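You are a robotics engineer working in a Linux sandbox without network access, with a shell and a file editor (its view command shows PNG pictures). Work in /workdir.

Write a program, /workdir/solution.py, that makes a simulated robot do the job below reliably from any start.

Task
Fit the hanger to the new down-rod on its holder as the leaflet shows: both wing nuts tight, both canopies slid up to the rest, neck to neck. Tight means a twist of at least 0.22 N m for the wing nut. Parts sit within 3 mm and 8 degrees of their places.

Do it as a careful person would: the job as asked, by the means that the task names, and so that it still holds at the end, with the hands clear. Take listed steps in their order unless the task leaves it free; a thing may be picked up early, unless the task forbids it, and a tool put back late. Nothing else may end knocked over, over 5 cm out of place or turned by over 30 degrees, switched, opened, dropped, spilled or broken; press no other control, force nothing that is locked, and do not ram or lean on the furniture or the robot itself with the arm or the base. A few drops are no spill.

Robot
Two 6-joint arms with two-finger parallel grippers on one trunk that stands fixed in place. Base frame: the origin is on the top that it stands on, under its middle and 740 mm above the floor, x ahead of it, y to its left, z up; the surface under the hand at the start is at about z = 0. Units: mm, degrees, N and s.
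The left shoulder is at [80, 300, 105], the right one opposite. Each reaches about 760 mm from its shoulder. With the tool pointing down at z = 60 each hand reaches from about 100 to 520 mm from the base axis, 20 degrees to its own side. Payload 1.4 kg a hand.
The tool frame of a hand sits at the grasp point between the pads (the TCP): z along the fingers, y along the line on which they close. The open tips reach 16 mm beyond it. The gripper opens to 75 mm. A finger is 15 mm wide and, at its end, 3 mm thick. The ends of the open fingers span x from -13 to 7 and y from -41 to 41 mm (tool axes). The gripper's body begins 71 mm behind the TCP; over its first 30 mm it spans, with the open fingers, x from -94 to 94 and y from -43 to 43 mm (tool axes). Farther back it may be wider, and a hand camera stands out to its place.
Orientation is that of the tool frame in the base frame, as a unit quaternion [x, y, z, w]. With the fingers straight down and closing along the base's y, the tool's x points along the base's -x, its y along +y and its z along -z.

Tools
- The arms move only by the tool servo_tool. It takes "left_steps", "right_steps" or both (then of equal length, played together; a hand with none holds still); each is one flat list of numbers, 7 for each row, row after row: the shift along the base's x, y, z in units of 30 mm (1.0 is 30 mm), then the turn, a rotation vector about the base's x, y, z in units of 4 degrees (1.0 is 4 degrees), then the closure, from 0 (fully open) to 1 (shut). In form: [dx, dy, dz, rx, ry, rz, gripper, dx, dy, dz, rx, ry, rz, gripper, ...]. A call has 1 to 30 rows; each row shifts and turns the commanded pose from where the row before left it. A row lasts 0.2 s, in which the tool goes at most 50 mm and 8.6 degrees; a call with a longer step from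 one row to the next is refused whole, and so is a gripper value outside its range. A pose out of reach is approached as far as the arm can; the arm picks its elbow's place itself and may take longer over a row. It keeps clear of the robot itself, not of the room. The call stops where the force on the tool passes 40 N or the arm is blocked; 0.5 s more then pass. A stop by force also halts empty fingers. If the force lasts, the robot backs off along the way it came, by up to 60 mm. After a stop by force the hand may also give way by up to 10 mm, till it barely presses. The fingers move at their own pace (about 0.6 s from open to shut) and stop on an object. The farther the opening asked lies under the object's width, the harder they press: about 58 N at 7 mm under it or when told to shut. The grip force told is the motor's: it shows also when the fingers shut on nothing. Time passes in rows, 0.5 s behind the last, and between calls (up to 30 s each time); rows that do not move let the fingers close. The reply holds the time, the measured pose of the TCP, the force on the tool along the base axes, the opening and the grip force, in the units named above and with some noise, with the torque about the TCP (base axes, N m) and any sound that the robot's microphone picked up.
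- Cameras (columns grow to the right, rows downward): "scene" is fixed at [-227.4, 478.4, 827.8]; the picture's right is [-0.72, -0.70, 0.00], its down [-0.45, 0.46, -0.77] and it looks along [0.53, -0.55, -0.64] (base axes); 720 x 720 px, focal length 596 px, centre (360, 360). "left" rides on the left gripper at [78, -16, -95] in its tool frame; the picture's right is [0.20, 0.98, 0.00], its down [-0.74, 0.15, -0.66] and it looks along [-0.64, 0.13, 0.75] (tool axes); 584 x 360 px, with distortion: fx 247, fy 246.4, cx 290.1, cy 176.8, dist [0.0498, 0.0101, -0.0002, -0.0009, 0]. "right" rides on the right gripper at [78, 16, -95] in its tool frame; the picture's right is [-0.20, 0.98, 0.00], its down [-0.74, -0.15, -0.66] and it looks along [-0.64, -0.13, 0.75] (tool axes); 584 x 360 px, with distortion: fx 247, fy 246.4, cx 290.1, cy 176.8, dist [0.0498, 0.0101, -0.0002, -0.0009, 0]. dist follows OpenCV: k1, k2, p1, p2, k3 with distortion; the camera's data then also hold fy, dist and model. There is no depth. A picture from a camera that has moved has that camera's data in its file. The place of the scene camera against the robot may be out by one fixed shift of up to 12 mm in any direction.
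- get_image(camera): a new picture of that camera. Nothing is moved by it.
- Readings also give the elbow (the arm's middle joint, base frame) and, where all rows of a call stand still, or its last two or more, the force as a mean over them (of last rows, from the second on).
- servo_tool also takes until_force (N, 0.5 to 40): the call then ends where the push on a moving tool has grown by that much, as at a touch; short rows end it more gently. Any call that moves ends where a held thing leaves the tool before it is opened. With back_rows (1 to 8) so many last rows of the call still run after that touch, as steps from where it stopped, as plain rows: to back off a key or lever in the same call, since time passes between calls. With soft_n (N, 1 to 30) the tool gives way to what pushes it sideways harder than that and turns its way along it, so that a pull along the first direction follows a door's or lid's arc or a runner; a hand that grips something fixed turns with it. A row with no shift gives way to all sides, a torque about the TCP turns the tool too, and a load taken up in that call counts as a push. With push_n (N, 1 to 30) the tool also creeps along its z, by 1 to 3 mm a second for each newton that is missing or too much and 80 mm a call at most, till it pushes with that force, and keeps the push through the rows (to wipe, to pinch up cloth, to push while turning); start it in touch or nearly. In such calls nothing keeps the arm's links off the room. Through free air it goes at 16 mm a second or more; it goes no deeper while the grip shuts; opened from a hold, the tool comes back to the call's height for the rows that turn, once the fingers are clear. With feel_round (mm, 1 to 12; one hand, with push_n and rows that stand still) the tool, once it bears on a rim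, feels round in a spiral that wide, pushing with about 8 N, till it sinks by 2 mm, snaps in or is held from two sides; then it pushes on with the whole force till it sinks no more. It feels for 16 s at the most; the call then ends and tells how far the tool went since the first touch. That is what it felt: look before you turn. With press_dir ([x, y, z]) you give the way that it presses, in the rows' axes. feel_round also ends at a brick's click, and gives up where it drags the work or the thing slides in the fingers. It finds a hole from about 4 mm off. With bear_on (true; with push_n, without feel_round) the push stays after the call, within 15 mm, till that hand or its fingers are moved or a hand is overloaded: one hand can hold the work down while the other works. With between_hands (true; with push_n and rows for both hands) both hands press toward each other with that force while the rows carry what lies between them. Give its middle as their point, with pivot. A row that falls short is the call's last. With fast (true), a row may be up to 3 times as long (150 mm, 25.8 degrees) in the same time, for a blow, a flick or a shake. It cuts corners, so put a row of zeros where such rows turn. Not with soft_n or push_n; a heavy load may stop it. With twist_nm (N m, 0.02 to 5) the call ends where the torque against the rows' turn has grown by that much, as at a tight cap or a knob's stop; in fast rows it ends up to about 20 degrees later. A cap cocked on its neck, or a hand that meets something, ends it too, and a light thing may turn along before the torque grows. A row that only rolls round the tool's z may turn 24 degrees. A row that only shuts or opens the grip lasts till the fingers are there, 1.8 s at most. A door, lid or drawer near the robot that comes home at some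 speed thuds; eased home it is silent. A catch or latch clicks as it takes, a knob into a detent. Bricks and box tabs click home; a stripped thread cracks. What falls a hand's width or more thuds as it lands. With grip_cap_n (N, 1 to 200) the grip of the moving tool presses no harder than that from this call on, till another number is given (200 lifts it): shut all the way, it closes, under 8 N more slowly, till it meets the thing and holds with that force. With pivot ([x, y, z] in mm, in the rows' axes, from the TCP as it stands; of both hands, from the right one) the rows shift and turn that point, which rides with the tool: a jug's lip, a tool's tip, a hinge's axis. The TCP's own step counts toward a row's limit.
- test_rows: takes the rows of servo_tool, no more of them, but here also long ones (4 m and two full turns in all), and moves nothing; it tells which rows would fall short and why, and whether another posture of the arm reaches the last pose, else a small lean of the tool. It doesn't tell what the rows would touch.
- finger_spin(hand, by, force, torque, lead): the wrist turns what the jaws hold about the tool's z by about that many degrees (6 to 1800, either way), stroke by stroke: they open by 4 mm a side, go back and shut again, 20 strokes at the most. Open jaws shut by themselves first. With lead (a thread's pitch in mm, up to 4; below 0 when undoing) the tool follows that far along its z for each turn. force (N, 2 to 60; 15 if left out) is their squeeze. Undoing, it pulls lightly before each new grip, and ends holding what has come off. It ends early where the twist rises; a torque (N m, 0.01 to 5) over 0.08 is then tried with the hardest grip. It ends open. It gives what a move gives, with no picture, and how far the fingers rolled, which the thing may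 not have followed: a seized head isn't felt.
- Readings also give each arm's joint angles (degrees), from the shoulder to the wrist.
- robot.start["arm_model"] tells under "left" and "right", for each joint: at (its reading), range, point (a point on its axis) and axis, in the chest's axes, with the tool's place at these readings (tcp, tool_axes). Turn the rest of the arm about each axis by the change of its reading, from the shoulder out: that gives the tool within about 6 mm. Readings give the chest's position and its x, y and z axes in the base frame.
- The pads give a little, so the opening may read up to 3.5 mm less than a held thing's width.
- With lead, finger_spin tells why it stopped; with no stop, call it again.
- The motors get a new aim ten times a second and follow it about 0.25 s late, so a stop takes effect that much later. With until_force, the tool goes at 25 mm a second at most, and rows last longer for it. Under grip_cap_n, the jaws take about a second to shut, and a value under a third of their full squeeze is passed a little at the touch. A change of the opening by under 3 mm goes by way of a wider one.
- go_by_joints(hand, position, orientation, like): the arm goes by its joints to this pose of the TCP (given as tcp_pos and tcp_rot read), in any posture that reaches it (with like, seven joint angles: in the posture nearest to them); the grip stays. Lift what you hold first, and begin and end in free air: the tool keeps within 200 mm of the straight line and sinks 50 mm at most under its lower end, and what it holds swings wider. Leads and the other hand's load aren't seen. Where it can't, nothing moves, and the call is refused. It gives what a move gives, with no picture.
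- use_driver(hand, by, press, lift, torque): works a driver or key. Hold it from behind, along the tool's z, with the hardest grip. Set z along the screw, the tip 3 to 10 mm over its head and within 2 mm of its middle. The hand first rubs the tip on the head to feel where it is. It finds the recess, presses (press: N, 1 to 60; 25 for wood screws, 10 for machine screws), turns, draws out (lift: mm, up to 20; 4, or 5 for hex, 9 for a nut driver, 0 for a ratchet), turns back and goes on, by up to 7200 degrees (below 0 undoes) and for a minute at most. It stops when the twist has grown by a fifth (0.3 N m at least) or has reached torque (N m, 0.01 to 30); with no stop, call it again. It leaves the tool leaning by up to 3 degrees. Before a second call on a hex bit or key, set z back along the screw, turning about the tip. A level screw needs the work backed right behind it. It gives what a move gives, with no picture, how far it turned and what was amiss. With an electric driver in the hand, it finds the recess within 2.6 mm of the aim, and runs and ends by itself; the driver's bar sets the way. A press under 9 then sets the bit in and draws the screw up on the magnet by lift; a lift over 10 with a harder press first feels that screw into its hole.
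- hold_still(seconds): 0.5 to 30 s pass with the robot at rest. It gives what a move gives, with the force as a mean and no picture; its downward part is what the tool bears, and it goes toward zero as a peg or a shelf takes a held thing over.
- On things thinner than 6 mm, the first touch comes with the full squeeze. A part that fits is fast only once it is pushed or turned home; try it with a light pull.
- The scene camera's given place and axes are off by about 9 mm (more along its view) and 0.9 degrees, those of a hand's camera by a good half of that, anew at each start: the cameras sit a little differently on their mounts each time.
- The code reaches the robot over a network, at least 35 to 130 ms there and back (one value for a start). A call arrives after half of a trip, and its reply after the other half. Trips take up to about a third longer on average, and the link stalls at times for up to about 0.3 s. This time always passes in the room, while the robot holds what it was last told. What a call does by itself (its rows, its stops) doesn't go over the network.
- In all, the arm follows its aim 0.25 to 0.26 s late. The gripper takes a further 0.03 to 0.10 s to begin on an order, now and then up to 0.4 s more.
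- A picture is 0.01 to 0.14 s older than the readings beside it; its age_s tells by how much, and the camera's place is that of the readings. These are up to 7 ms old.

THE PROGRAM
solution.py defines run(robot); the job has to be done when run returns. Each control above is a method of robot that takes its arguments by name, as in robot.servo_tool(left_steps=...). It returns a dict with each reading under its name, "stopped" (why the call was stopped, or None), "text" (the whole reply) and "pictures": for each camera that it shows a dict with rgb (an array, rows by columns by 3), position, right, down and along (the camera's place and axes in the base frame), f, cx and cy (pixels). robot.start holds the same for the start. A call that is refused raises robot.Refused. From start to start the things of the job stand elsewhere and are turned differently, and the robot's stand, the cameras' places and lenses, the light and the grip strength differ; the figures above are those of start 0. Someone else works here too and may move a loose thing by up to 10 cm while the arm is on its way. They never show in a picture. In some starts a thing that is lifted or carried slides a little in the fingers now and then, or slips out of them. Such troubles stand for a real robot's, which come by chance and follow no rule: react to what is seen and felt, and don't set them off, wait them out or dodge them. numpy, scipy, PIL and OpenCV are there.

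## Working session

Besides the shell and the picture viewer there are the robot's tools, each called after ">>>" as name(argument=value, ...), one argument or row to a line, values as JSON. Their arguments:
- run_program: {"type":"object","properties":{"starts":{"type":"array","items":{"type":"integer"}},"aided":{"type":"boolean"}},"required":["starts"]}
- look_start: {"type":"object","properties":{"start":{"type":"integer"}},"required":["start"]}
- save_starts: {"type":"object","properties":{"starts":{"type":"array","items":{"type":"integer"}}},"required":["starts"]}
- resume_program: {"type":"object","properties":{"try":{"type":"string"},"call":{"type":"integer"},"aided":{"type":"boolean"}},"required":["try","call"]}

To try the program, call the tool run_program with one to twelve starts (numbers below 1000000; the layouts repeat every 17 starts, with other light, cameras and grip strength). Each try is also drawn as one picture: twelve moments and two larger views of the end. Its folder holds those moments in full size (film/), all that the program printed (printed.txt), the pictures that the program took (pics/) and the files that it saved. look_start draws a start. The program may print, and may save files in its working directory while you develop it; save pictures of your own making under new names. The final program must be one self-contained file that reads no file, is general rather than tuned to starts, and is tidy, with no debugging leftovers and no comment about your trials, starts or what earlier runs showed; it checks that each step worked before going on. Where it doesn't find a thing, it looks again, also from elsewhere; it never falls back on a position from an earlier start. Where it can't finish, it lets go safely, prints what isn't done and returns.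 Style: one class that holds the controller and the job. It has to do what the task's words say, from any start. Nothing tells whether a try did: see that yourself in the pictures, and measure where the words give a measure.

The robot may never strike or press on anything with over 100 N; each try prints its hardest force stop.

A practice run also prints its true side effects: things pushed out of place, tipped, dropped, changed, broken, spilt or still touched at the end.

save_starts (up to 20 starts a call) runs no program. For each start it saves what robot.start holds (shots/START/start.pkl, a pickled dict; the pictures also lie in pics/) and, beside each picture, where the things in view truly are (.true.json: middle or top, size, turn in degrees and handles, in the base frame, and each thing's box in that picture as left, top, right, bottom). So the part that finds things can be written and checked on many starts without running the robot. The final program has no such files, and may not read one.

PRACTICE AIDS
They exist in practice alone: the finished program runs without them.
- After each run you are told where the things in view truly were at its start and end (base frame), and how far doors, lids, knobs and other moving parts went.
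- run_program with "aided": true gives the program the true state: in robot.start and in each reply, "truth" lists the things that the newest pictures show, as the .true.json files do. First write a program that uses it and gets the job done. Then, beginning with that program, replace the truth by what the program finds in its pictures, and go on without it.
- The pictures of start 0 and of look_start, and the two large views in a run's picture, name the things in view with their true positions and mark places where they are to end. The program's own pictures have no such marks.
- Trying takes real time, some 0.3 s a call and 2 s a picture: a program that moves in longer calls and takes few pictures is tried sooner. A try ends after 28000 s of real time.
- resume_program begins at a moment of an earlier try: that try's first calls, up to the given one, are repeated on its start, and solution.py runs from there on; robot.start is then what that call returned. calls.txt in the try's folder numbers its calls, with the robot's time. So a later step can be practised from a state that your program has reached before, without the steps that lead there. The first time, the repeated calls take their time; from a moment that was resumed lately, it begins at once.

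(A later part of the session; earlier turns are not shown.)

>>> run_program(
  starts=[851,852,853,854,855,856,859,862,863,864,865,866],
  aided=true,
)

```text
start 851: the program ran to its end; ended at 1758 s after 895 calls; force stops 0; side effects: none; picture: runs/024_start851/film.png
truly, at the start (base frame, mm): hanger bolt middle [197.0, 239.0, 21.0], turned -169.0 degrees; hanger bolt middle [232.0, 170.0, 21.0], turned -157.0 degrees; hanger strap middle [400.0, 294.0, 2.0], turned -100.0 degrees; new down-rod middle [407.0, -78.0, 9.0], turned 75.0 degrees; brass bush middle [471.0, 369.0, 9.0], turned 97.0 degrees; rubber reel middle [505.0, 566.0, 14.0], turned -43.0 degrees; hanger strap middle [369.0, 150.0, 2.0], turned -113.0 degrees; wide washer middle [351.0, 506.0, 9.0], turned -65.0 degrees; wide washer middle [421.0, 512.0, 9.0], turned -108.0 degrees; new canopy middle [217.0, -195.0, 26.0], turned -67.0 degrees; new canopy middle [332.0, -291.0, 26.0], turned -59.0 degrees; wing nut middle [579.0, 472.0, 9.0], turned -26.0 degrees; wing nut middle [565.0, 407.0, 9.0], turned 25.0 degrees; yellow test lead middle [287.0, 700.0, 3.0]; yellow plug middle [399.0, 642.0, 7.0], turned -90.0 degrees; yellow plug middle [399.0, 758.0, 7.0], turned -90.0 degrees
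truly, at the end (base frame, mm): hanger bolt middle [460.0, 250.0, 56.0], turned -156.0 degrees; hanger strap middle [460.0, 282.0, 42.0], turned 89.0 degrees; new down-rod middle [460.0, 115.0, 53.0], turned 90.0 degrees; rubber reel middle [460.0, 314.0, 52.0], turned 147.0 degrees; hanger strap middle [460.0, 283.0, 63.0], turned 90.0 degrees; wide washer middle [460.0, 250.0, 66.0], turned -97.0 degrees; wide washer middle [460.0, 314.0, 66.0], turned 37.0 degrees; new canopy middle [461.0, 15.0, 52.0], turned 90.0 degrees; new canopy middle [461.0, 69.0, 52.0], turned -90.0 degrees; wing nut middle [460.0, 250.0, 76.0], turned 15.0 degrees; wing nut middle [460.0, 314.0, 76.0], turned 90.0 degrees; hanger leaflet middle [606.0, 150.0, 214.0], turned -90.0 degrees
The hanger and both canopies are fitted.
fitted 13 troubles 1

start 852: the program ran to its end; ended at 1962 s after 981 calls; force stops 0; side effects: none; picture: runs/024_start852/film.png
truly, at the start (base frame, mm): hanger bolt middle [457.0, 183.0, 21.0], turned -1.0 degrees; hanger bolt middle [387.0, -289.0, 21.0], turned 118.0 degrees; hanger strap middle [309.0, -97.0, 14.0], turned -100.0 degrees; new down-rod middle [354.0, -549.0, 9.0], turned -87.0 degrees; brass bush middle [479.0, -45.0, 9.0], turned 35.0 degrees; rubber reel middle [405.0, -134.0, 9.0], turned -148.0 degrees; hanger strap middle [303.0, -239.0, 9.0], turned -90.0 degrees; wide washer middle [403.0, 118.0, 9.0], turned -93.0 degrees; wide washer middle [333.0, 48.0, 13.0], turned -60.0 degrees; new canopy middle [409.0, -372.0, 26.0], turned -98.0 degrees; new canopy middle [602.0, -620.0, 26.0], turned 93.0 degrees; wing nut middle [423.0, -20.0, 6.0], turned -144.0 degrees; wing nut middle [209.0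, -96.0, 9.0], turned -168.0 degrees; yellow plug middle [399.0, 242.0, 7.0], turned -90.0 degrees; yellow plug middle [399.0, 358.0, 7.0], turned -90.0 degrees; yellow test lead middle [287.0, 300.0, 3.0]
truly, at the end (base frame, mm): hanger bolt middle [460.0, -86.0, 56.0], turned -96.0 degrees; hanger strap middle [460.0, -118.0, 42.0], turned 89.0 degrees; new down-rod middle [460.0, -285.0, 53.0], turned -90.0 degrees; rubber reel middle [460.0, -86.0, 52.0], turned -151.0 degrees; hanger strap middle [461.0, -118.0, 63.0], turned -90.0 degrees; wide washer middle [460.0, -86.0, 66.0], turned 41.0 degrees; wide washer middle [461.0, -150.0, 66.0], turned -26.0 degrees; new canopy middle [460.0, -332.0, 52.0], turned -90.0 degrees; new canopy middle [460.0, -385.0, 52.0], turned 90.0 degrees; wing nut middle [460.0, -86.0, 76.0], turned -67.0 degrees; wing nut middle [460.0, -150.0, 76.0], turned 132.0 degrees; hanger leaflet middle [606.0, -250.0, 214.0], turned -90.0 degrees; yellow test lead middle [287.0, 300.0, 3.0]; black plug middle [399.0, 417.0, 7.0], turned -90.0 degrees; yellow plug middle [399.0, 358.0, 7.0], turned -90.0 degrees; yellow plug middle [399.0, 242.0, 7.0], turned -90.0 degrees
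The hanger and both canopies are fitted.
fitted 13 troubles 3

start 853: the program ran to its end; ended at 130 s after 41 calls; force stops 0; side effects: none; picture: runs/024_start853/film.png
truly, at the start (base frame, mm): hanger bolt middle [248.0, 262.0, 21.0], turned -30.0 degrees; hanger bolt middle [361.0, 518.0, 29.0], turned 29.0 degrees; hanger strap middle [408.0, 216.0, 2.0], turned -103.0 degrees; new down-rod middle [313.0, -259.0, 9.0], turned -26.0 degrees; brass bush middle [360.0, 303.0, 9.0], turned -158.0 degrees; rubber reel middle [451.0, 482.0, 17.0], turned 80.0 degrees; hanger strap middle [363.0, 79.0, 3.0], turned -61.0 degrees; wide washer middle [379.0, 475.0, 9.0], turned -66.0 degrees; wide washer middle [320.0, 455.0, 9.0], turned -95.0 degrees; new canopy middle [141.0, 11.0, 26.0], turned -98.0 degrees; new canopy middle [594.0, -340.0, 26.0], turned 134.0 degrees; yellow test lead middle [287.0, 700.0, 3.0]; yellow plug middle [399.0, 642.0, 7.0], turned -90.0 degrees; yellow plug middle [399.0, 758.0, 7.0], turned -90.0 degrees; black plug middle [399.0, 817.0, 7.0], turned -90.0 degrees
truly, at the end (base frame, mm): hanger bolt middle [248.0, 262.0, 21.0], turned -30.0 degrees; hanger bolt middle [361.0, 518.0, 29.0], turned 29.0 degrees; hanger strap middle [408.0, 216.0, 2.0], turned -103.0 degrees; new down-rod middle [313.0, -259.0, 9.0], turned -26.0 degrees; brass bush middle [360.0, 303.0, 9.0], turned -158.0 degrees; rubber reel middle [451.0, 482.0, 17.0], turned 80.0 degrees; hanger strap middle [363.0, 79.0, 3.0], turned -61.0 degrees; wide washer middle [379.0, 475.0, 9.0], turned -66.0 degrees; wide washer middle [320.0, 455.0, 9.0], turned -95.0 degrees; wing nut middle [599.0, 424.0, 9.0], turned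 -6.0 degrees; yellow test lead middle [287.0, 700.0, 3.0]; yellow plug middle [399.0, 642.0, 7.0], turned -90.0 degrees; yellow plug middle [399.0, 758.0, 7.0], turned -90.0 degrees
Stopped: the holder is not seen
Not fitted: the outer bolt, the inner bolt, the lower strap, the bush, the rod, the reel, the upper strap, the outer washer, the inner washer, the inner wing nut, the outer wing nut, the first canopy, the second canopy
fitted 0 troubles 0

start 854: the program ran to its end; ended at 1512 s after 841 calls; force stops 0; side effects: none; picture: runs/024_start854/film.png
truly, at the start (base frame, mm): hanger bolt middle [222.0, 381.0, 21.0], turned 122.0 degrees; hanger bolt middle [603.0, 511.0, 21.0], turned 138.0 degrees; hanger strap middle [261.0, 225.0, 2.0], turned -88.0 degrees; new down-rod middle [153.0, 13.0, 9.0], turned 117.0 degrees; brass bush middle [449.0, 486.0, 17.0], turned -31.0 degrees; rubber reel middle [414.0, 303.0, 9.0], turned -94.0 degrees; hanger strap middle [386.0, 67.0, 2.0], turned -66.0 degrees; wide washer middle [309.0, 494.0, 9.0], turned -123.0 degrees; wide washer middle [357.0, 512.0, 9.0], turned -88.0 degrees; new canopy middle [362.0, -3.0, 26.0], turned 28.0 degrees; new canopy middle [412.0, -343.0, 26.0], turned 100.0 degrees; wing nut middle [363.0, 583.0, 9.0], turned -101.0 degrees; wing nut middle [401.0, 215.0, 9.0], turned 92.0 degrees; yellow test lead middle [287.0, 700.0, 3.0]; yellow plug middle [399.0, 642.0, 7.0], turned -90.0 degrees; yellow plug middle [399.0, 758.0, 7.0], turned -90.0 degrees
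truly, at the end (base frame, mm): hanger strap middle [460.0, 281.0, 42.0], turned -91.0 degrees; new down-rod middle [461.0, 115.0, 53.0], turned 90.0 degrees; rubber reel middle [460.0, 313.0, 52.0], turned -153.0 degrees; hanger strap middle [460.0, 282.0, 63.0], turned 89.0 degrees; wide washer middle [460.0, 250.0, 66.0], turned 41.0 degrees; wide washer middle [460.0, 314.0, 66.0], turned -80.0 degrees; new canopy middle [461.0, 69.0, 52.0], turned -90.0 degrees; new canopy middle [461.0, 15.0, 52.0], turned 89.0 degrees; wing nut middle [460.0, 250.0, 76.0], turned -68.0 degrees; wing nut middle [460.0, 314.0, 76.0], turned 105.0 degrees; hanger leaflet middle [606.0, 150.0, 214.0], turned -90.0 degrees
The hanger and both canopies are fitted.
fitted 13 troubles 1

start 855: the program ran to its end; ended at 2339 s after 1062 calls; force stops 0; side effects: none; picture: runs/024_start855/film.png
truly, at the start (base frame, mm): hanger bolt middle [403.0, 335.0, 29.0], turned -5.0 degrees; hanger bolt middle [468.0, 479.0, 21.0], turned -68.0 degrees; hanger strap middle [276.0, 187.0, 2.0], turned -99.0 degrees; new down-rod middle [175.0, -94.0, 9.0], turned 114.0 degrees; brass bush middle [346.0, 301.0, 17.0], turned 178.0 degrees; rubber reel middle [447.0, 92.0, 17.0], turned 92.0 degrees; hanger strap middle [324.0, -17.0, 4.0], turned -105.0 degrees; wide washer middle [402.0, 403.0, 9.0], turned -82.0 degrees; wide washer middle [337.0, 353.0, 9.0], turned -87.0 degrees; new canopy middle [448.0, -50.0, 26.0], turned -4.0 degrees; new canopy middle [345.0, -446.0, 26.0], turned -150.0 degrees; wing nut middle [414.0, 496.0, 9.0], turned 79.0 degrees; wing nut middle [511.0, 532.0, 9.0], turned 111.0 degrees; yellow plug middle [399.0, 542.0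, 7.0], turned -90.0 degrees; hanger leaflet middle [606.0, 50.0, 214.0], turned -90.0 degrees; yellow test lead middle [287.0, 600.0, 3.0]
truly, at the end (base frame, mm): hanger bolt middle [490.0, 212.0, 59.0], turned -99.0 degrees; hanger bolt middle [482.0, 149.0, 57.0], turned 85.0 degrees; hanger strap middle [472.0, 182.0, 59.0], turned -97.0 degrees; new down-rod middle [462.0, 16.0, 53.0], turned 83.0 degrees; rubber reel middle [487.0, 213.0, 60.0], turned -99.0 degrees; hanger strap middle [494.0, 180.0, 58.0], turned -97.0 degrees; wide washer middle [500.0, 211.0, 59.0], turned -101.0 degrees; wide washer middle [492.0, 148.0, 57.0], turned -97.0 degrees; new canopy middle [403.0, -324.0, 26.0], turned 163.0 degrees; new canopy middle [345.0, -446.0, 26.0], turned -150.0 degrees; wing nut middle [502.0, 146.0, 57.0], turned 83.0 degrees; wing nut middle [510.0, 210.0, 59.0], turned 82.0 degrees; yellow test lead middle [287.0, 600.0, 3.0]; yellow plug middle [399.0, 542.0, 7.0], turned -90.0 degrees; yellow plug middle [399.0, 658.0, 7.0], turned -90.0 degrees
Stopped: no way was found to take the wing nut
Not fitted: the outer wing nut, the first canopy, the second canopy
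fitted 10 troubles 11

start 856: the program ran to its end; ended at 1399 s after 767 calls; force stops 0; side effects: none; picture: runs/024_start856/film.png
truly, at the start (base frame, mm): hanger bolt middle [449.0, 437.0, 21.0], turned 110.0 degrees; hanger bolt middle [404.0, 20.0, 5.0], turned -179.0 degrees; hanger strap middle [287.0, 159.0, 2.0], turned -106.0 degrees; new down-rod middle [354.0, -338.0, 9.0], turned 105.0 degrees; brass bush middle [203.0, 320.0, 9.0], turned 87.0 degrees; rubber reel middle [409.0, 186.0, 9.0], turned -136.0 degrees; hanger strap middle [314.0, -44.0, 9.0], turned -84.0 degrees; wide washer middle [337.0, 359.0, 13.0], turned -113.0 degrees; wide washer middle [395.0, 356.0, 9.0], turned -81.0 degrees; new canopy middle [467.0, -118.0, 26.0], turned 97.0 degrees; new canopy middle [111.0, -158.0, 26.0], turned -60.0 degrees; wing nut middle [227.0, 446.0, 9.0], turned 136.0 degrees; wing nut middle [486.0, 58.0, 17.0], turned 178.0 degrees; yellow plug middle [399.0, 492.0, 7.0], turned -90.0 degrees; yellow test lead middle [287.0, 550.0, 3.0]; yellow plug middle [399.0, 608.0, 7.0], turned -90.0 degrees
truly, at the end (base frame, mm): hanger bolt middle [460.0, 164.0, 56.0], turned 91.0 degrees; hanger bolt middle [460.0, 100.0, 56.0], turned -150.0 degrees; hanger strap middle [461.0, 131.0, 42.0], turned -90.0 degrees; new down-rod middle [237.0, -235.0, 12.0], turned -149.0 degrees; brass bush middle [460.0, 163.0, 53.0], turned 105.0 degrees; rubber reel middle [409.0, 186.0, 9.0], turned -136.0 degrees; hanger strap middle [314.0, -44.0, 9.0], turned -84.0 degrees; wide washer middle [337.0, 359.0, 13.0], turned -113.0 degrees; wide washer middle [395.0, 356.0, 9.0], turned -81.0 degrees; new canopy middle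 [180.0, 44.0, 26.0], turned 151.0 degrees; new canopy middle [111.0, -158.0, 26.0], turned -60.0 degrees; wing nut middle [227.0, 446.0, 9.0], turned 136.0 degrees; wing nut middle [220.0, -75.0, 9.0], turned -177.0 degrees; yellow test lead middle [287.0, 550.0, 3.0]; yellow plug middle [399.0, 492.0, 7.0], turned -90.0 degrees; yellow plug middle [399.0, 608.0, 7.0], turned -90.0 degrees
Stopped: the rod could not be fitted
Not fitted: the rod, the reel, the upper strap, the outer washer, the inner washer, the inner wing nut, the outer wing nut, the first canopy, the second canopy
fitted 4 troubles 9

start 859: the program ran to its end; ended at 1528 s after 808 calls; force stops 0; side effects: none; picture: runs/024_start859/film.png
truly, at the start (base frame, mm): hanger bolt middle [522.0, 421.0, 29.0], turned -106.0 degrees; hanger bolt middle [438.0, 448.0, 29.0], turned 37.0 degrees; hanger strap middle [255.0, 202.0, 2.0], turned -73.0 degrees; new down-rod middle [148.0, 100.0, 9.0], turned -104.0 degrees; brass bush middle [330.0, 583.0, 9.0], turned 29.0 degrees; rubber reel middle [394.0, 151.0, 9.0], turned -77.0 degrees; hanger strap middle [369.0, 63.0, 2.0], turned -79.0 degrees; wide washer middle [411.0, 507.0, 9.0], turned -55.0 degrees; wide washer middle [359.0, 441.0, 9.0], turned -71.0 degrees; new canopy middle [579.0, -187.0, 26.0], turned -145.0 degrees; new canopy middle [393.0, -214.0, 26.0], turned -108.0 degrees; wing nut middle [495.0, 613.0, 9.0], turned 141.0 degrees; wing nut middle [575.0, 423.0, 9.0], turned 28.0 degrees; yellow test lead middle [287.0, 700.0, 3.0]; yellow plug middle [399.0, 642.0, 7.0], turned -90.0 degrees; yellow plug middle [399.0, 758.0, 7.0], turned -90.0 degrees
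truly, at the end (base frame, mm): hanger strap middle [460.0, 282.0, 42.0], turned 89.0 degrees; new down-rod middle [460.0, 115.0, 53.0], turned -90.0 degrees; rubber reel middle [460.0, 314.0, 53.0], turned 158.0 degrees; hanger strap middle [460.0, 282.0, 63.0], turned 90.0 degrees; wide washer middle [460.0, 315.0, 66.0], turned 95.0 degrees; wide washer middle [460.0, 250.0, 66.0], turned -144.0 degrees; new canopy middle [459.0, 15.0, 52.0], turned 90.0 degrees; new canopy middle [460.0, 68.0, 52.0], turned -90.0 degrees; wing nut middle [460.0, 250.0, 76.0], turned 105.0 degrees; wing nut middle [460.0, 314.0, 76.0], turned 127.0 degrees; hanger leaflet middle [606.0, 165.0, 214.0], turned -90.0 degrees
The hanger and both canopies are fitted.
fitted 13 troubles 1

start 862: the program ran to its end; ended at 2249 s after 1079 calls; force stops 0; side effects: none; picture: runs/024_start862/film.png
truly, at the start (base frame, mm): hanger bolt middle [190.0, 232.0, 21.0], turned 97.0 degrees; hanger bolt middle [273.0, -115.0, 21.0], turned 34.0 degrees; hanger strap middle [383.0, -32.0, 2.0], turned -74.0 degrees; new down-rod middle [347.0, -290.0, 12.0], turned 16.0 degrees; brass bush middle [176.0, 311.0, 9.0], turned -76.0 degrees; rubber reel middle [626.0, 253.0, 9.0], turned 5.0 degrees; hanger strap middle [361.0, -170.0, 3.0], turned -69.0 degrees; wide washer middle [386.0, 263.0, 9.0], turned -113.0 degrees; wide washer middle [436.0, 251.0, 9.0], turned -57.0 degrees; new canopy middle [325.0, -397.0, 26.0], turned 160.0 degrees; new canopy middle [454.0, -580.0, 26.0], turned 60.0 degrees; wing nut middle [423.0, 76.0, 9.0], turned -91.0 degrees; wing nut middle [212.0, -100.0, 9.0], turned -37.0 degrees; yellow plug middle [399.0, 392.0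, 7.0], turned -90.0 degrees; yellow test lead middle [287.0, 450.0, 3.0]; yellow plug middle [399.0, 508.0, 7.0], turned -90.0 degrees
truly, at the end (base frame, mm): hanger strap middle [462.0, 33.0, 45.0], turned -91.0 degrees; new down-rod middle [461.0, -135.0, 53.0], turned -91.0 degrees; rubber reel middle [465.0, 64.0, 56.0], turned 58.0 degrees; hanger strap middle [466.0, 32.0, 66.0], turned -91.0 degrees; wide washer middle [466.0, 0.0, 68.0], turned 8.0 degrees; wide washer middle [468.0, 63.0, 69.0], turned -92.0 degrees; new canopy middle [325.0, -397.0, 26.0], turned 160.0 degrees; new canopy middle [454.0, -580.0, 26.0], turned 60.0 degrees; wing nut middle [200.0, 25.0, 9.0], turned 179.0 degrees; wing nut middle [468.0, -1.0, 78.0], turned 70.0 degrees; yellow test lead middle [287.0, 450.0, 3.0]; yellow plug middle [399.0, 508.0, 7.0], turned -90.0 degrees; black plug middle [399.0, 567.0, 7.0], turned -90.0 degrees; yellow plug middle [399.0, 392.0, 7.0], turned -90.0 degrees
Stopped: the outer wing nut could not be fitted
Not fitted: the outer wing nut, the first canopy, the second canopy
fitted 10 troubles 10

start 863: the program ran to its end; ended at 1555 s after 831 calls; force stops 0; side effects: none; picture: runs/024_start863/film.png
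truly, at the start (base frame, mm): hanger bolt middle [335.0, 592.0, 21.0], turned -154.0 degrees; hanger bolt middle [379.0, 600.0, 21.0], turned 4.0 degrees; hanger strap middle [322.0, 300.0, 14.0], turned -102.0 degrees; new down-rod middle [193.0, -51.0, 9.0], turned -57.0 degrees; rubber reel middle [226.0, 141.0, 9.0], turned 158.0 degrees; hanger strap middle [363.0, 108.0, 2.0], turned -110.0 degrees; wide washer middle [355.0, 493.0, 9.0], turned -122.0 degrees; wide washer middle [420.0, 432.0, 9.0], turned -58.0 degrees; new canopy middle [449.0, -34.0, 26.0], turned 78.0 degrees; new canopy middle [607.0, -209.0, 26.0], turned -9.0 degrees; wing nut middle [214.0, 378.0, 9.0], turned -146.0 degrees; wing nut middle [174.0, 432.0, 9.0], turned -78.0 degrees; yellow test lead middle [287.0, 700.0, 3.0]; yellow plug middle [399.0, 642.0, 7.0], turned -90.0 degrees; yellow plug middle [399.0, 758.0, 7.0], turned -90.0 degrees; black plug middle [399.0, 817.0, 7.0], turned -90.0 degrees
truly, at the end (base frame, mm): hanger bolt middle [460.0, 250.0, 56.0], turned 144.0 degrees; hanger strap middle [460.0, 282.0, 63.0], turned -90.0 degrees; new down-rod middle [461.0, 115.0, 53.0], turned -90.0 degrees; rubber reel middle [460.0, 314.0, 52.0], turned -97.0 degrees; hanger strap middle [460.0, 282.0, 42.0], turned -91.0 degrees; wide washer middle [460.0, 314.0, 66.0], turned 49.0 degrees; wide washer middle [460.0, 250.0, 66.0], turned 36.0 degrees; new canopy middle [461.0, 68.0, 52.0], turned -90.0 degrees; new canopy middle [461.0, 15.0, 52.0], turned 90.0 degrees; wing nut middle [460.0, 250.0, 76.0], turned -75.0 degrees; wing nut middle [460.0, 314.0, 76.0], turned -163.0 degrees; hanger leaflet middle [606.0, 150.0, 214.0], turned -90.0 degrees
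The hanger and both canopies are fitted.
fitted 13 troubles 2

start 864: the program ran to its end; ended at 1482 s after 803 calls; force stops 0; side effects: none; picture: runs/024_start864/film.png
truly, at the start (base frame, mm): hanger bolt middle [611.0, 395.0, 21.0], turned 80.0 degrees; hanger bolt middle [318.0, 497.0, 21.0], turned 156.0 degrees; hanger strap middle [388.0, 91.0, 2.0], turned -101.0 degrees; new down-rod middle [142.0, -35.0, 9.0], turned -94.0 degrees; brass bush middle [464.0, 380.0, 17.0], turned 17.0 degrees; rubber reel middle [456.0, 280.0, 13.0], turned -150.0 degrees; hanger strap middle [305.0, 69.0, 12.0], turned -70.0 degrees; wide washer middle [322.0, 393.0, 9.0], turned -105.0 degrees; wide washer middle [408.0, 367.0, 9.0], turned -71.0 degrees; new canopy middle [251.0, -335.0, 26.0], turned 69.0 degrees; new canopy middle [589.0, -327.0, 26.0], turned -32.0 degrees; wing nut middle [432.0, 413.0, 17.0], turned -3.0 degrees; wing nut middle [465.0, 98.0, 17.0], turned -97.0 degrees; yellow plug middle [399.0, 542.0, 7.0], turned -90.0 degrees; hanger leaflet middle [606.0, 47.0, 214.0], turned -90.0 degrees; yellow test lead middle [287.0, 600.0, 3.0]
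truly, at the end (base frame, mm): hanger bolt middle [460.0, 150.0, 56.0], turned 84.0 degrees; hanger strap middle [460.0, 182.0, 63.0], turned 90.0 degrees; new down-rod middle [461.0, 15.0, 53.0], turned -90.0 degrees; rubber reel middle [459.0, 214.0, 52.0], turned -133.0 degrees; hanger strap middle [460.0, 182.0, 42.0], turned 89.0 degrees; wide washer middle [461.0, 150.0, 66.0], turned 68.0 degrees; wide washer middle [460.0, 214.0, 66.0], turned 123.0 degrees; new canopy middle [461.0, -32.0, 52.0], turned -90.0 degrees; new canopy middle [461.0, -85.0, 52.0], turned 90.0 degrees; wing nut middle [460.0, 150.0, 76.0], turned -91.0 degrees; wing nut middle [460.0, 214.0, 76.0], turned 90.0 degrees; hanger leaflet middle [606.0, 47.0, 214.0], turned -90.0 degrees
The hanger and both canopies are fitted.
fitted 13 troubles 1

start 865: the program ran to its end; ended at 1773 s after 939 calls; force stops 0; side effects: none; picture: runs/024_start865/film.png
truly, at the start (base frame, mm): hanger bolt middle [154.0, -44.0, 21.0], turned -18.0 degrees; hanger bolt middle [586.0, 107.0, 21.0], turned 93.0 degrees; hanger strap middle [262.0, -162.0, 2.0], turned -99.0 degrees; new down-rod middle [241.0, -495.0, 12.0], turned -180.0 degrees; brass bush middle [508.0, 21.0, 17.0], turned -68.0 degrees; rubber reel middle [633.0, 22.0, 9.0], turned -169.0 degrees; hanger strap middle [351.0, -129.0, 8.0], turned -81.0 degrees; wide washer middle [413.0, 38.0, 9.0], turned -78.0 degrees; wide washer middle [395.0, 83.0, 9.0], turned -91.0 degrees; new canopy middle [426.0, -618.0, 26.0], turned -84.0 degrees; new canopy middle [442.0, -387.0, 26.0], turned 158.0 degrees; wing nut middle [560.0, 57.0, 9.0], turned 50.0 degrees; wing nut middle [522.0, 213.0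, 9.0], turned 170.0 degrees; yellow plug middle [399.0, 242.0, 7.0], turned -90.0 degrees; yellow plug middle [399.0, 358.0, 7.0], turned -90.0 degrees; yellow test lead middle [287.0, 300.0, 3.0]
truly, at the end (base frame, mm): hanger bolt middle [460.0, -86.0, 56.0], turned 144.0 degrees; hanger strap middle [460.0, -118.0, 42.0], turned 89.0 degrees; new down-rod middle [461.0, -285.0, 53.0], turned 90.0 degrees; rubber reel middle [460.0, -86.0, 52.0], turned -110.0 degrees; hanger strap middle [460.0, -118.0, 63.0], turned -91.0 degrees; wide washer middle [460.0, -150.0, 66.0], turned 113.0 degrees; wide washer middle [461.0, -86.0, 66.0], turned -99.0 degrees; new canopy middle [461.0, -385.0, 52.0], turned 90.0 degrees; new canopy middle [461.0, -332.0, 52.0], turned -90.0 degrees; wing nut middle [460.0, -86.0, 76.0], turned -56.0 degrees; wing nut middle [460.0, -150.0, 76.0], turned 141.0 degrees; hanger leaflet middle [606.0, -250.0, 214.0], turned -90.0 degrees; yellow test lead middle [287.0, 300.0, 3.0]; black plug middle [399.0, 417.0, 7.0], turned -90.0 degrees; yellow plug middle [399.0, 358.0, 7.0], turned -90.0 degrees; yellow plug middle [399.0, 242.0, 7.0], turned -90.0 degrees
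The hanger and both canopies are fitted.
fitted 13 troubles 2

start 866: the program ran to its end; ended at 614 s after 315 calls; force stops 0; side effects: none; picture: runs/024_start866/film.png
truly, at the start (base frame, mm): hanger bolt middle [507.0, 494.0, 21.0], turned -119.0 degrees; hanger bolt middle [272.0, 237.0, 21.0], turned -38.0 degrees; hanger strap middle [373.0, 197.0, 2.0], turned -69.0 degrees; new down-rod middle [175.0, -161.0, 11.0], turned -19.0 degrees; brass bush middle [470.0, 270.0, 9.0], turned -136.0 degrees; rubber reel middle [560.0, 465.0, 9.0], turned -66.0 degrees; hanger strap middle [386.0, -33.0, 2.0], turned -64.0 degrees; wide washer middle [379.0, 410.0, 9.0], turned -99.0 degrees; wide washer middle [395.0, 359.0, 9.0], turned -106.0 degrees; new canopy middle [415.0, -297.0, 26.0], turned 34.0 degrees; new canopy middle [608.0, -279.0, 26.0], turned -62.0 degrees; wing nut middle [525.0, 312.0, 17.0], turned 12.0 degrees; wing nut middle [242.0, 279.0, 9.0], turned 152.0 degrees; yellow plug middle [399.0, 542.0, 7.0], turned -90.0 degrees; hanger leaflet middle [608.0, 51.0, 214.0], turned -91.0 degrees; yellow test lead middle [287.0, 600.0, 3.0]
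truly, at the end (base frame, mm): hanger bolt middle [460.0, 150.0, 56.0], turned -150.0 degrees; hanger bolt middle [460.0, 214.0, 56.0], turned 150.0 degrees; hanger strap middle [460.0, 182.0, 42.0], turned 91.0 degrees; new down-rod middle [347.0, -5.0, 9.0], turned -95.0 degrees; brass bush middle [460.0, 214.0, 53.0], turned -3.0 degrees; rubber reel middle [560.0, 465.0, 9.0], turned -66.0 degrees; hanger strap middle [387.0, -34.0, 2.0], turned -65.0 degrees; wide washer middle [379.0, 410.0, 9.0], turned -99.0 degrees; wide washer middle [395.0, 359.0, 9.0], turned -106.0 degrees; new canopy middle [415.0, -297.0, 26.0], turned 34.0 degrees; new canopy middle [608.0, -279.0, 26.0], turned -62.0 degrees; wing nut middle [525.0, 312.0, 17.0], turned 12.0 degrees; wing nut middle [242.0, 279.0, 9.0], turned 152.0 degrees; yellow test lead middle [287.0, 600.0, 3.0]; yellow plug middle [399.0, 542.0, 7.0], turned -90.0 degrees; yellow plug middle [399.0, 658.0, 7.0], turned -90.0 degrees
Stopped: there is no room to put the rod down
Not fitted: the rod, the reel, the upper strap, the outer washer, the inner washer, the inner wing nut, the outer wing nut, the first canopy, the second canopy
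fitted 4 troubles 11
```

```bash
cd /workdir; ls runs | tail -15; wc -l src/*.py; cat runs/024_start853/log.txt | head -60
```

```text
023_start691
023_start694
023_start696
024_start851
024_start852
024_start853
024_start854
024_start855
024_start856
024_start859
024_start862
024_start863
024_start864
024_start865
024_start866
   241 src/a_geometry.py
   391 src/b_models.py
   350 src/c_vision.py
   245 src/c_w_finding.py
   207 src/d_planning.py
  1491 src/e_job.py
  2925 total
#13 t11 c5 mount left 0.64 0.8 [ 76.59 -17.13 -89.95]
#13 t11 c6 mount right 0.78 0.69 [ 78.92  18.31 -90.24]
#20 t31 c14 look r 0 0.08 709 25.38
#22 t41 c20 look r 0 0.07 643 30.43
#24 t50 c26 look r 0 0.14 463 30.27
#26 t60 c31 look r 0 0.13 502 31.3
#28 t68 c38 look r 0 0.13 690 26.75
#30 t81 c44 look r 0 0.08 261 21.76
#33 t94 c47 look r 0 0.07 346 33.78
#36 t108 c52 look r 0 0.05 449 27.7
#38 t116 c55 look r 0 0.05 169 33.13
#40 t122 c60 look r 0 0.06 406 28.82
#41 t130 c60 END
```

```bash
cd /workdir; grep -n "    def \|^def \|^class " src/e_job.py
```

```text
40:def is_on_holder(thing):
44:def way_left(canopy, target):
48:def is_home(canopy, target, tolerance=2.2):
53:class Trouble(Exception):
57:class Missing(Trouble):
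61:class HangerFitter:
64:    def __init__(self, robot):
84:    def bolts(self):
88:    def rod(self):
91:    def is_fitted(self, thing):
97:    def reading_in(reply, hand):
100:    def note(self, reply):
107:    def note_pose(self, arm, reading):
117:    def root(self, arm, errors=None):
123:    def joint_errors(self, arm, joints, errors=None):
128:    def posture(self, arm, errors=None):
131:    def tool(self, arm, errors=None):
134:    def picture(self, arm):
141:    def find_mount(self, arm, views):
143:        def rim(line):
146:        def tips(view):
166:    def camera_slopes(self, arm, point):
176:    def unsureness(self, arm):
181:    def absorb(self, found, slopes, spread, doubt):
191:    def place_camera(self, arm, view):
217:    def scenery(self, without=(), bench=True):
222:    def look(self, arm):
230:    def carry_along(arm, tool):
234:    def calibrate(self):
249:    def send(self, arm, aims, still=0, **options):
271:    def follow(self, arm, postures, still=0, **options):
290:    def trim(self, arm):
296:    def other(self, arm):
299:    def stand(self):
302:    def obstacles(self, arm, without=(), planning=False):
312:    def balls(self, arm):
319:    def travel(self, arm, goal):
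347:    def park(self, arm):
351:    def glide(self, arm, goal, speed=6.0, still=0):
360:    def hover(self, arm, goal, speed=6.0):
365:    def back_off(self, arm, shift, speed=8.0):
373:    def set_jaws(self, arm, opening, still=2, **options):
377:    def shut(self, arm, force):
386:    def reach_costs(self, arm, tools):
392:    def pose_costs(self, arm, stages, opening, solids, spare=4.0):
405:    def can_reach(self, arm, tool, opening, thing, give):
412:    def lookouts(self, arm, points, near, far, unlike=(), steep=50, slant=0):
444:    def effort(self, arm, joints):
447:    def holds_for(self, arm, thing, frame, solids):
461:    def awkward_holds_for(self, arm, thing, solids, wider, spare):
480:    def sight_costs(self, arm, marks, tools):
490:    def plan(self, arm, thing, grasps, target, solids):
514:    def best_plan(self, thing, grasps, targets, solids):
525:    def free_spots(self, thing):
539:    def staging_plan(self, thing, grasps, targets, solids, limit):
560:    def rescue_plan(self, thing, grasps, solids):
575:    def shove_plan(self, thing, solids):
596:    def options(self, things):
602:    def choose(self, things, targets, straight=True):
617:    def last_resorts(self, options):
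627:    def is_in_the_way(self, thing, kind):
641:    def find_stand(self):
650:    def sights(self, arm, view, cameras, spots):
662:    def best_lookout(self, arm, view, spots, needs, unlike=()):
674:    def look_from(self, arm, tool):
685:    def try_look(self, arm, tool):
696:    def anchor(self, arm):
713:    def survey(self, spots, views=(), times=2.0):
735:    def views_of(self, point, near=140, far=260, slant=0):
748:    def close_views(self, point):
751:    def lacking(self, kind):
754:    def add_part(self, stock, kind, found, views):
771:    def take_stock(self, views, spots):
806:    def find_parts(self, views=()):
821:    def lose(self, thing):
830:    def watch(self, thing):
837:    def refine(self, arm, thing, view, leeways=(0.0, 2.5), least=0.33):
860:    def look_at(self, arm, thing):
870:    def refine_grip(self, arm, view):
902:    def may_hold(arm, width):
906:    def check_load(self, arm):
913:    def measure_carriers(self, arm, view, way):
921:    def check_bolts(self, arm):
932:    def washer_is_on(self, goal):
943:    def grasp(self, plan):
973:    def lift_clear(self, arm, least):
979:    def pick_up(self, plan):
993:    def let_go(self, arm, frame, spread, opening):
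1004:    def put_down(self, plan):
1018:    def lay_aside(self, arm):
1026:        def resting(rests, count, lift):
1031:        def plans():
1042:    def shove(self, plan):
1059:    def move(self, plan):
1070:    def free_hand(self, arm):
1088:    def lined_up(self, goal, target, depth):
1101:    def tool_for(self, plan, depth):
1107:    def shortfalls(self, plan, depth):
1112:    def progress(self, plan, depth):
1117:    def is_seated(self, plan):
1123:    def can_seat(self, plan):
1130:    def peck(self, plan, attempt, view):
1143:    def engage(self, plan, pushes, enough, centred, first=0):
1179:    def slide_home(self, plan, depth):
1205:    def hang_canopy(self, arm, frame):
1211:    def push_canopy(self, thing, target):
1236:    def stroke(self, arm, axis, start, angle, **options):
1242:    def start_nut(self, plan):
1262:    def nut_grip(self, plan, angle):
1266:    def stroke_left(self, plan):
1270:    def bear_down(self, plan):
1282:    def tighten(self, plan, snug=False):
1286:        def room():
1322:    def retighten(self, nut):
1333:    def fit_part(self, plan, number):
1355:    def advance(self, number):
1378:    def look_over_holder(self, number):
1407:    def inspect(self):
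1416:    def work(self):
1450:    def get_ready(self):
1464:    def finish(self):
1480:    def do_job(self):
1490:def run(robot):
```

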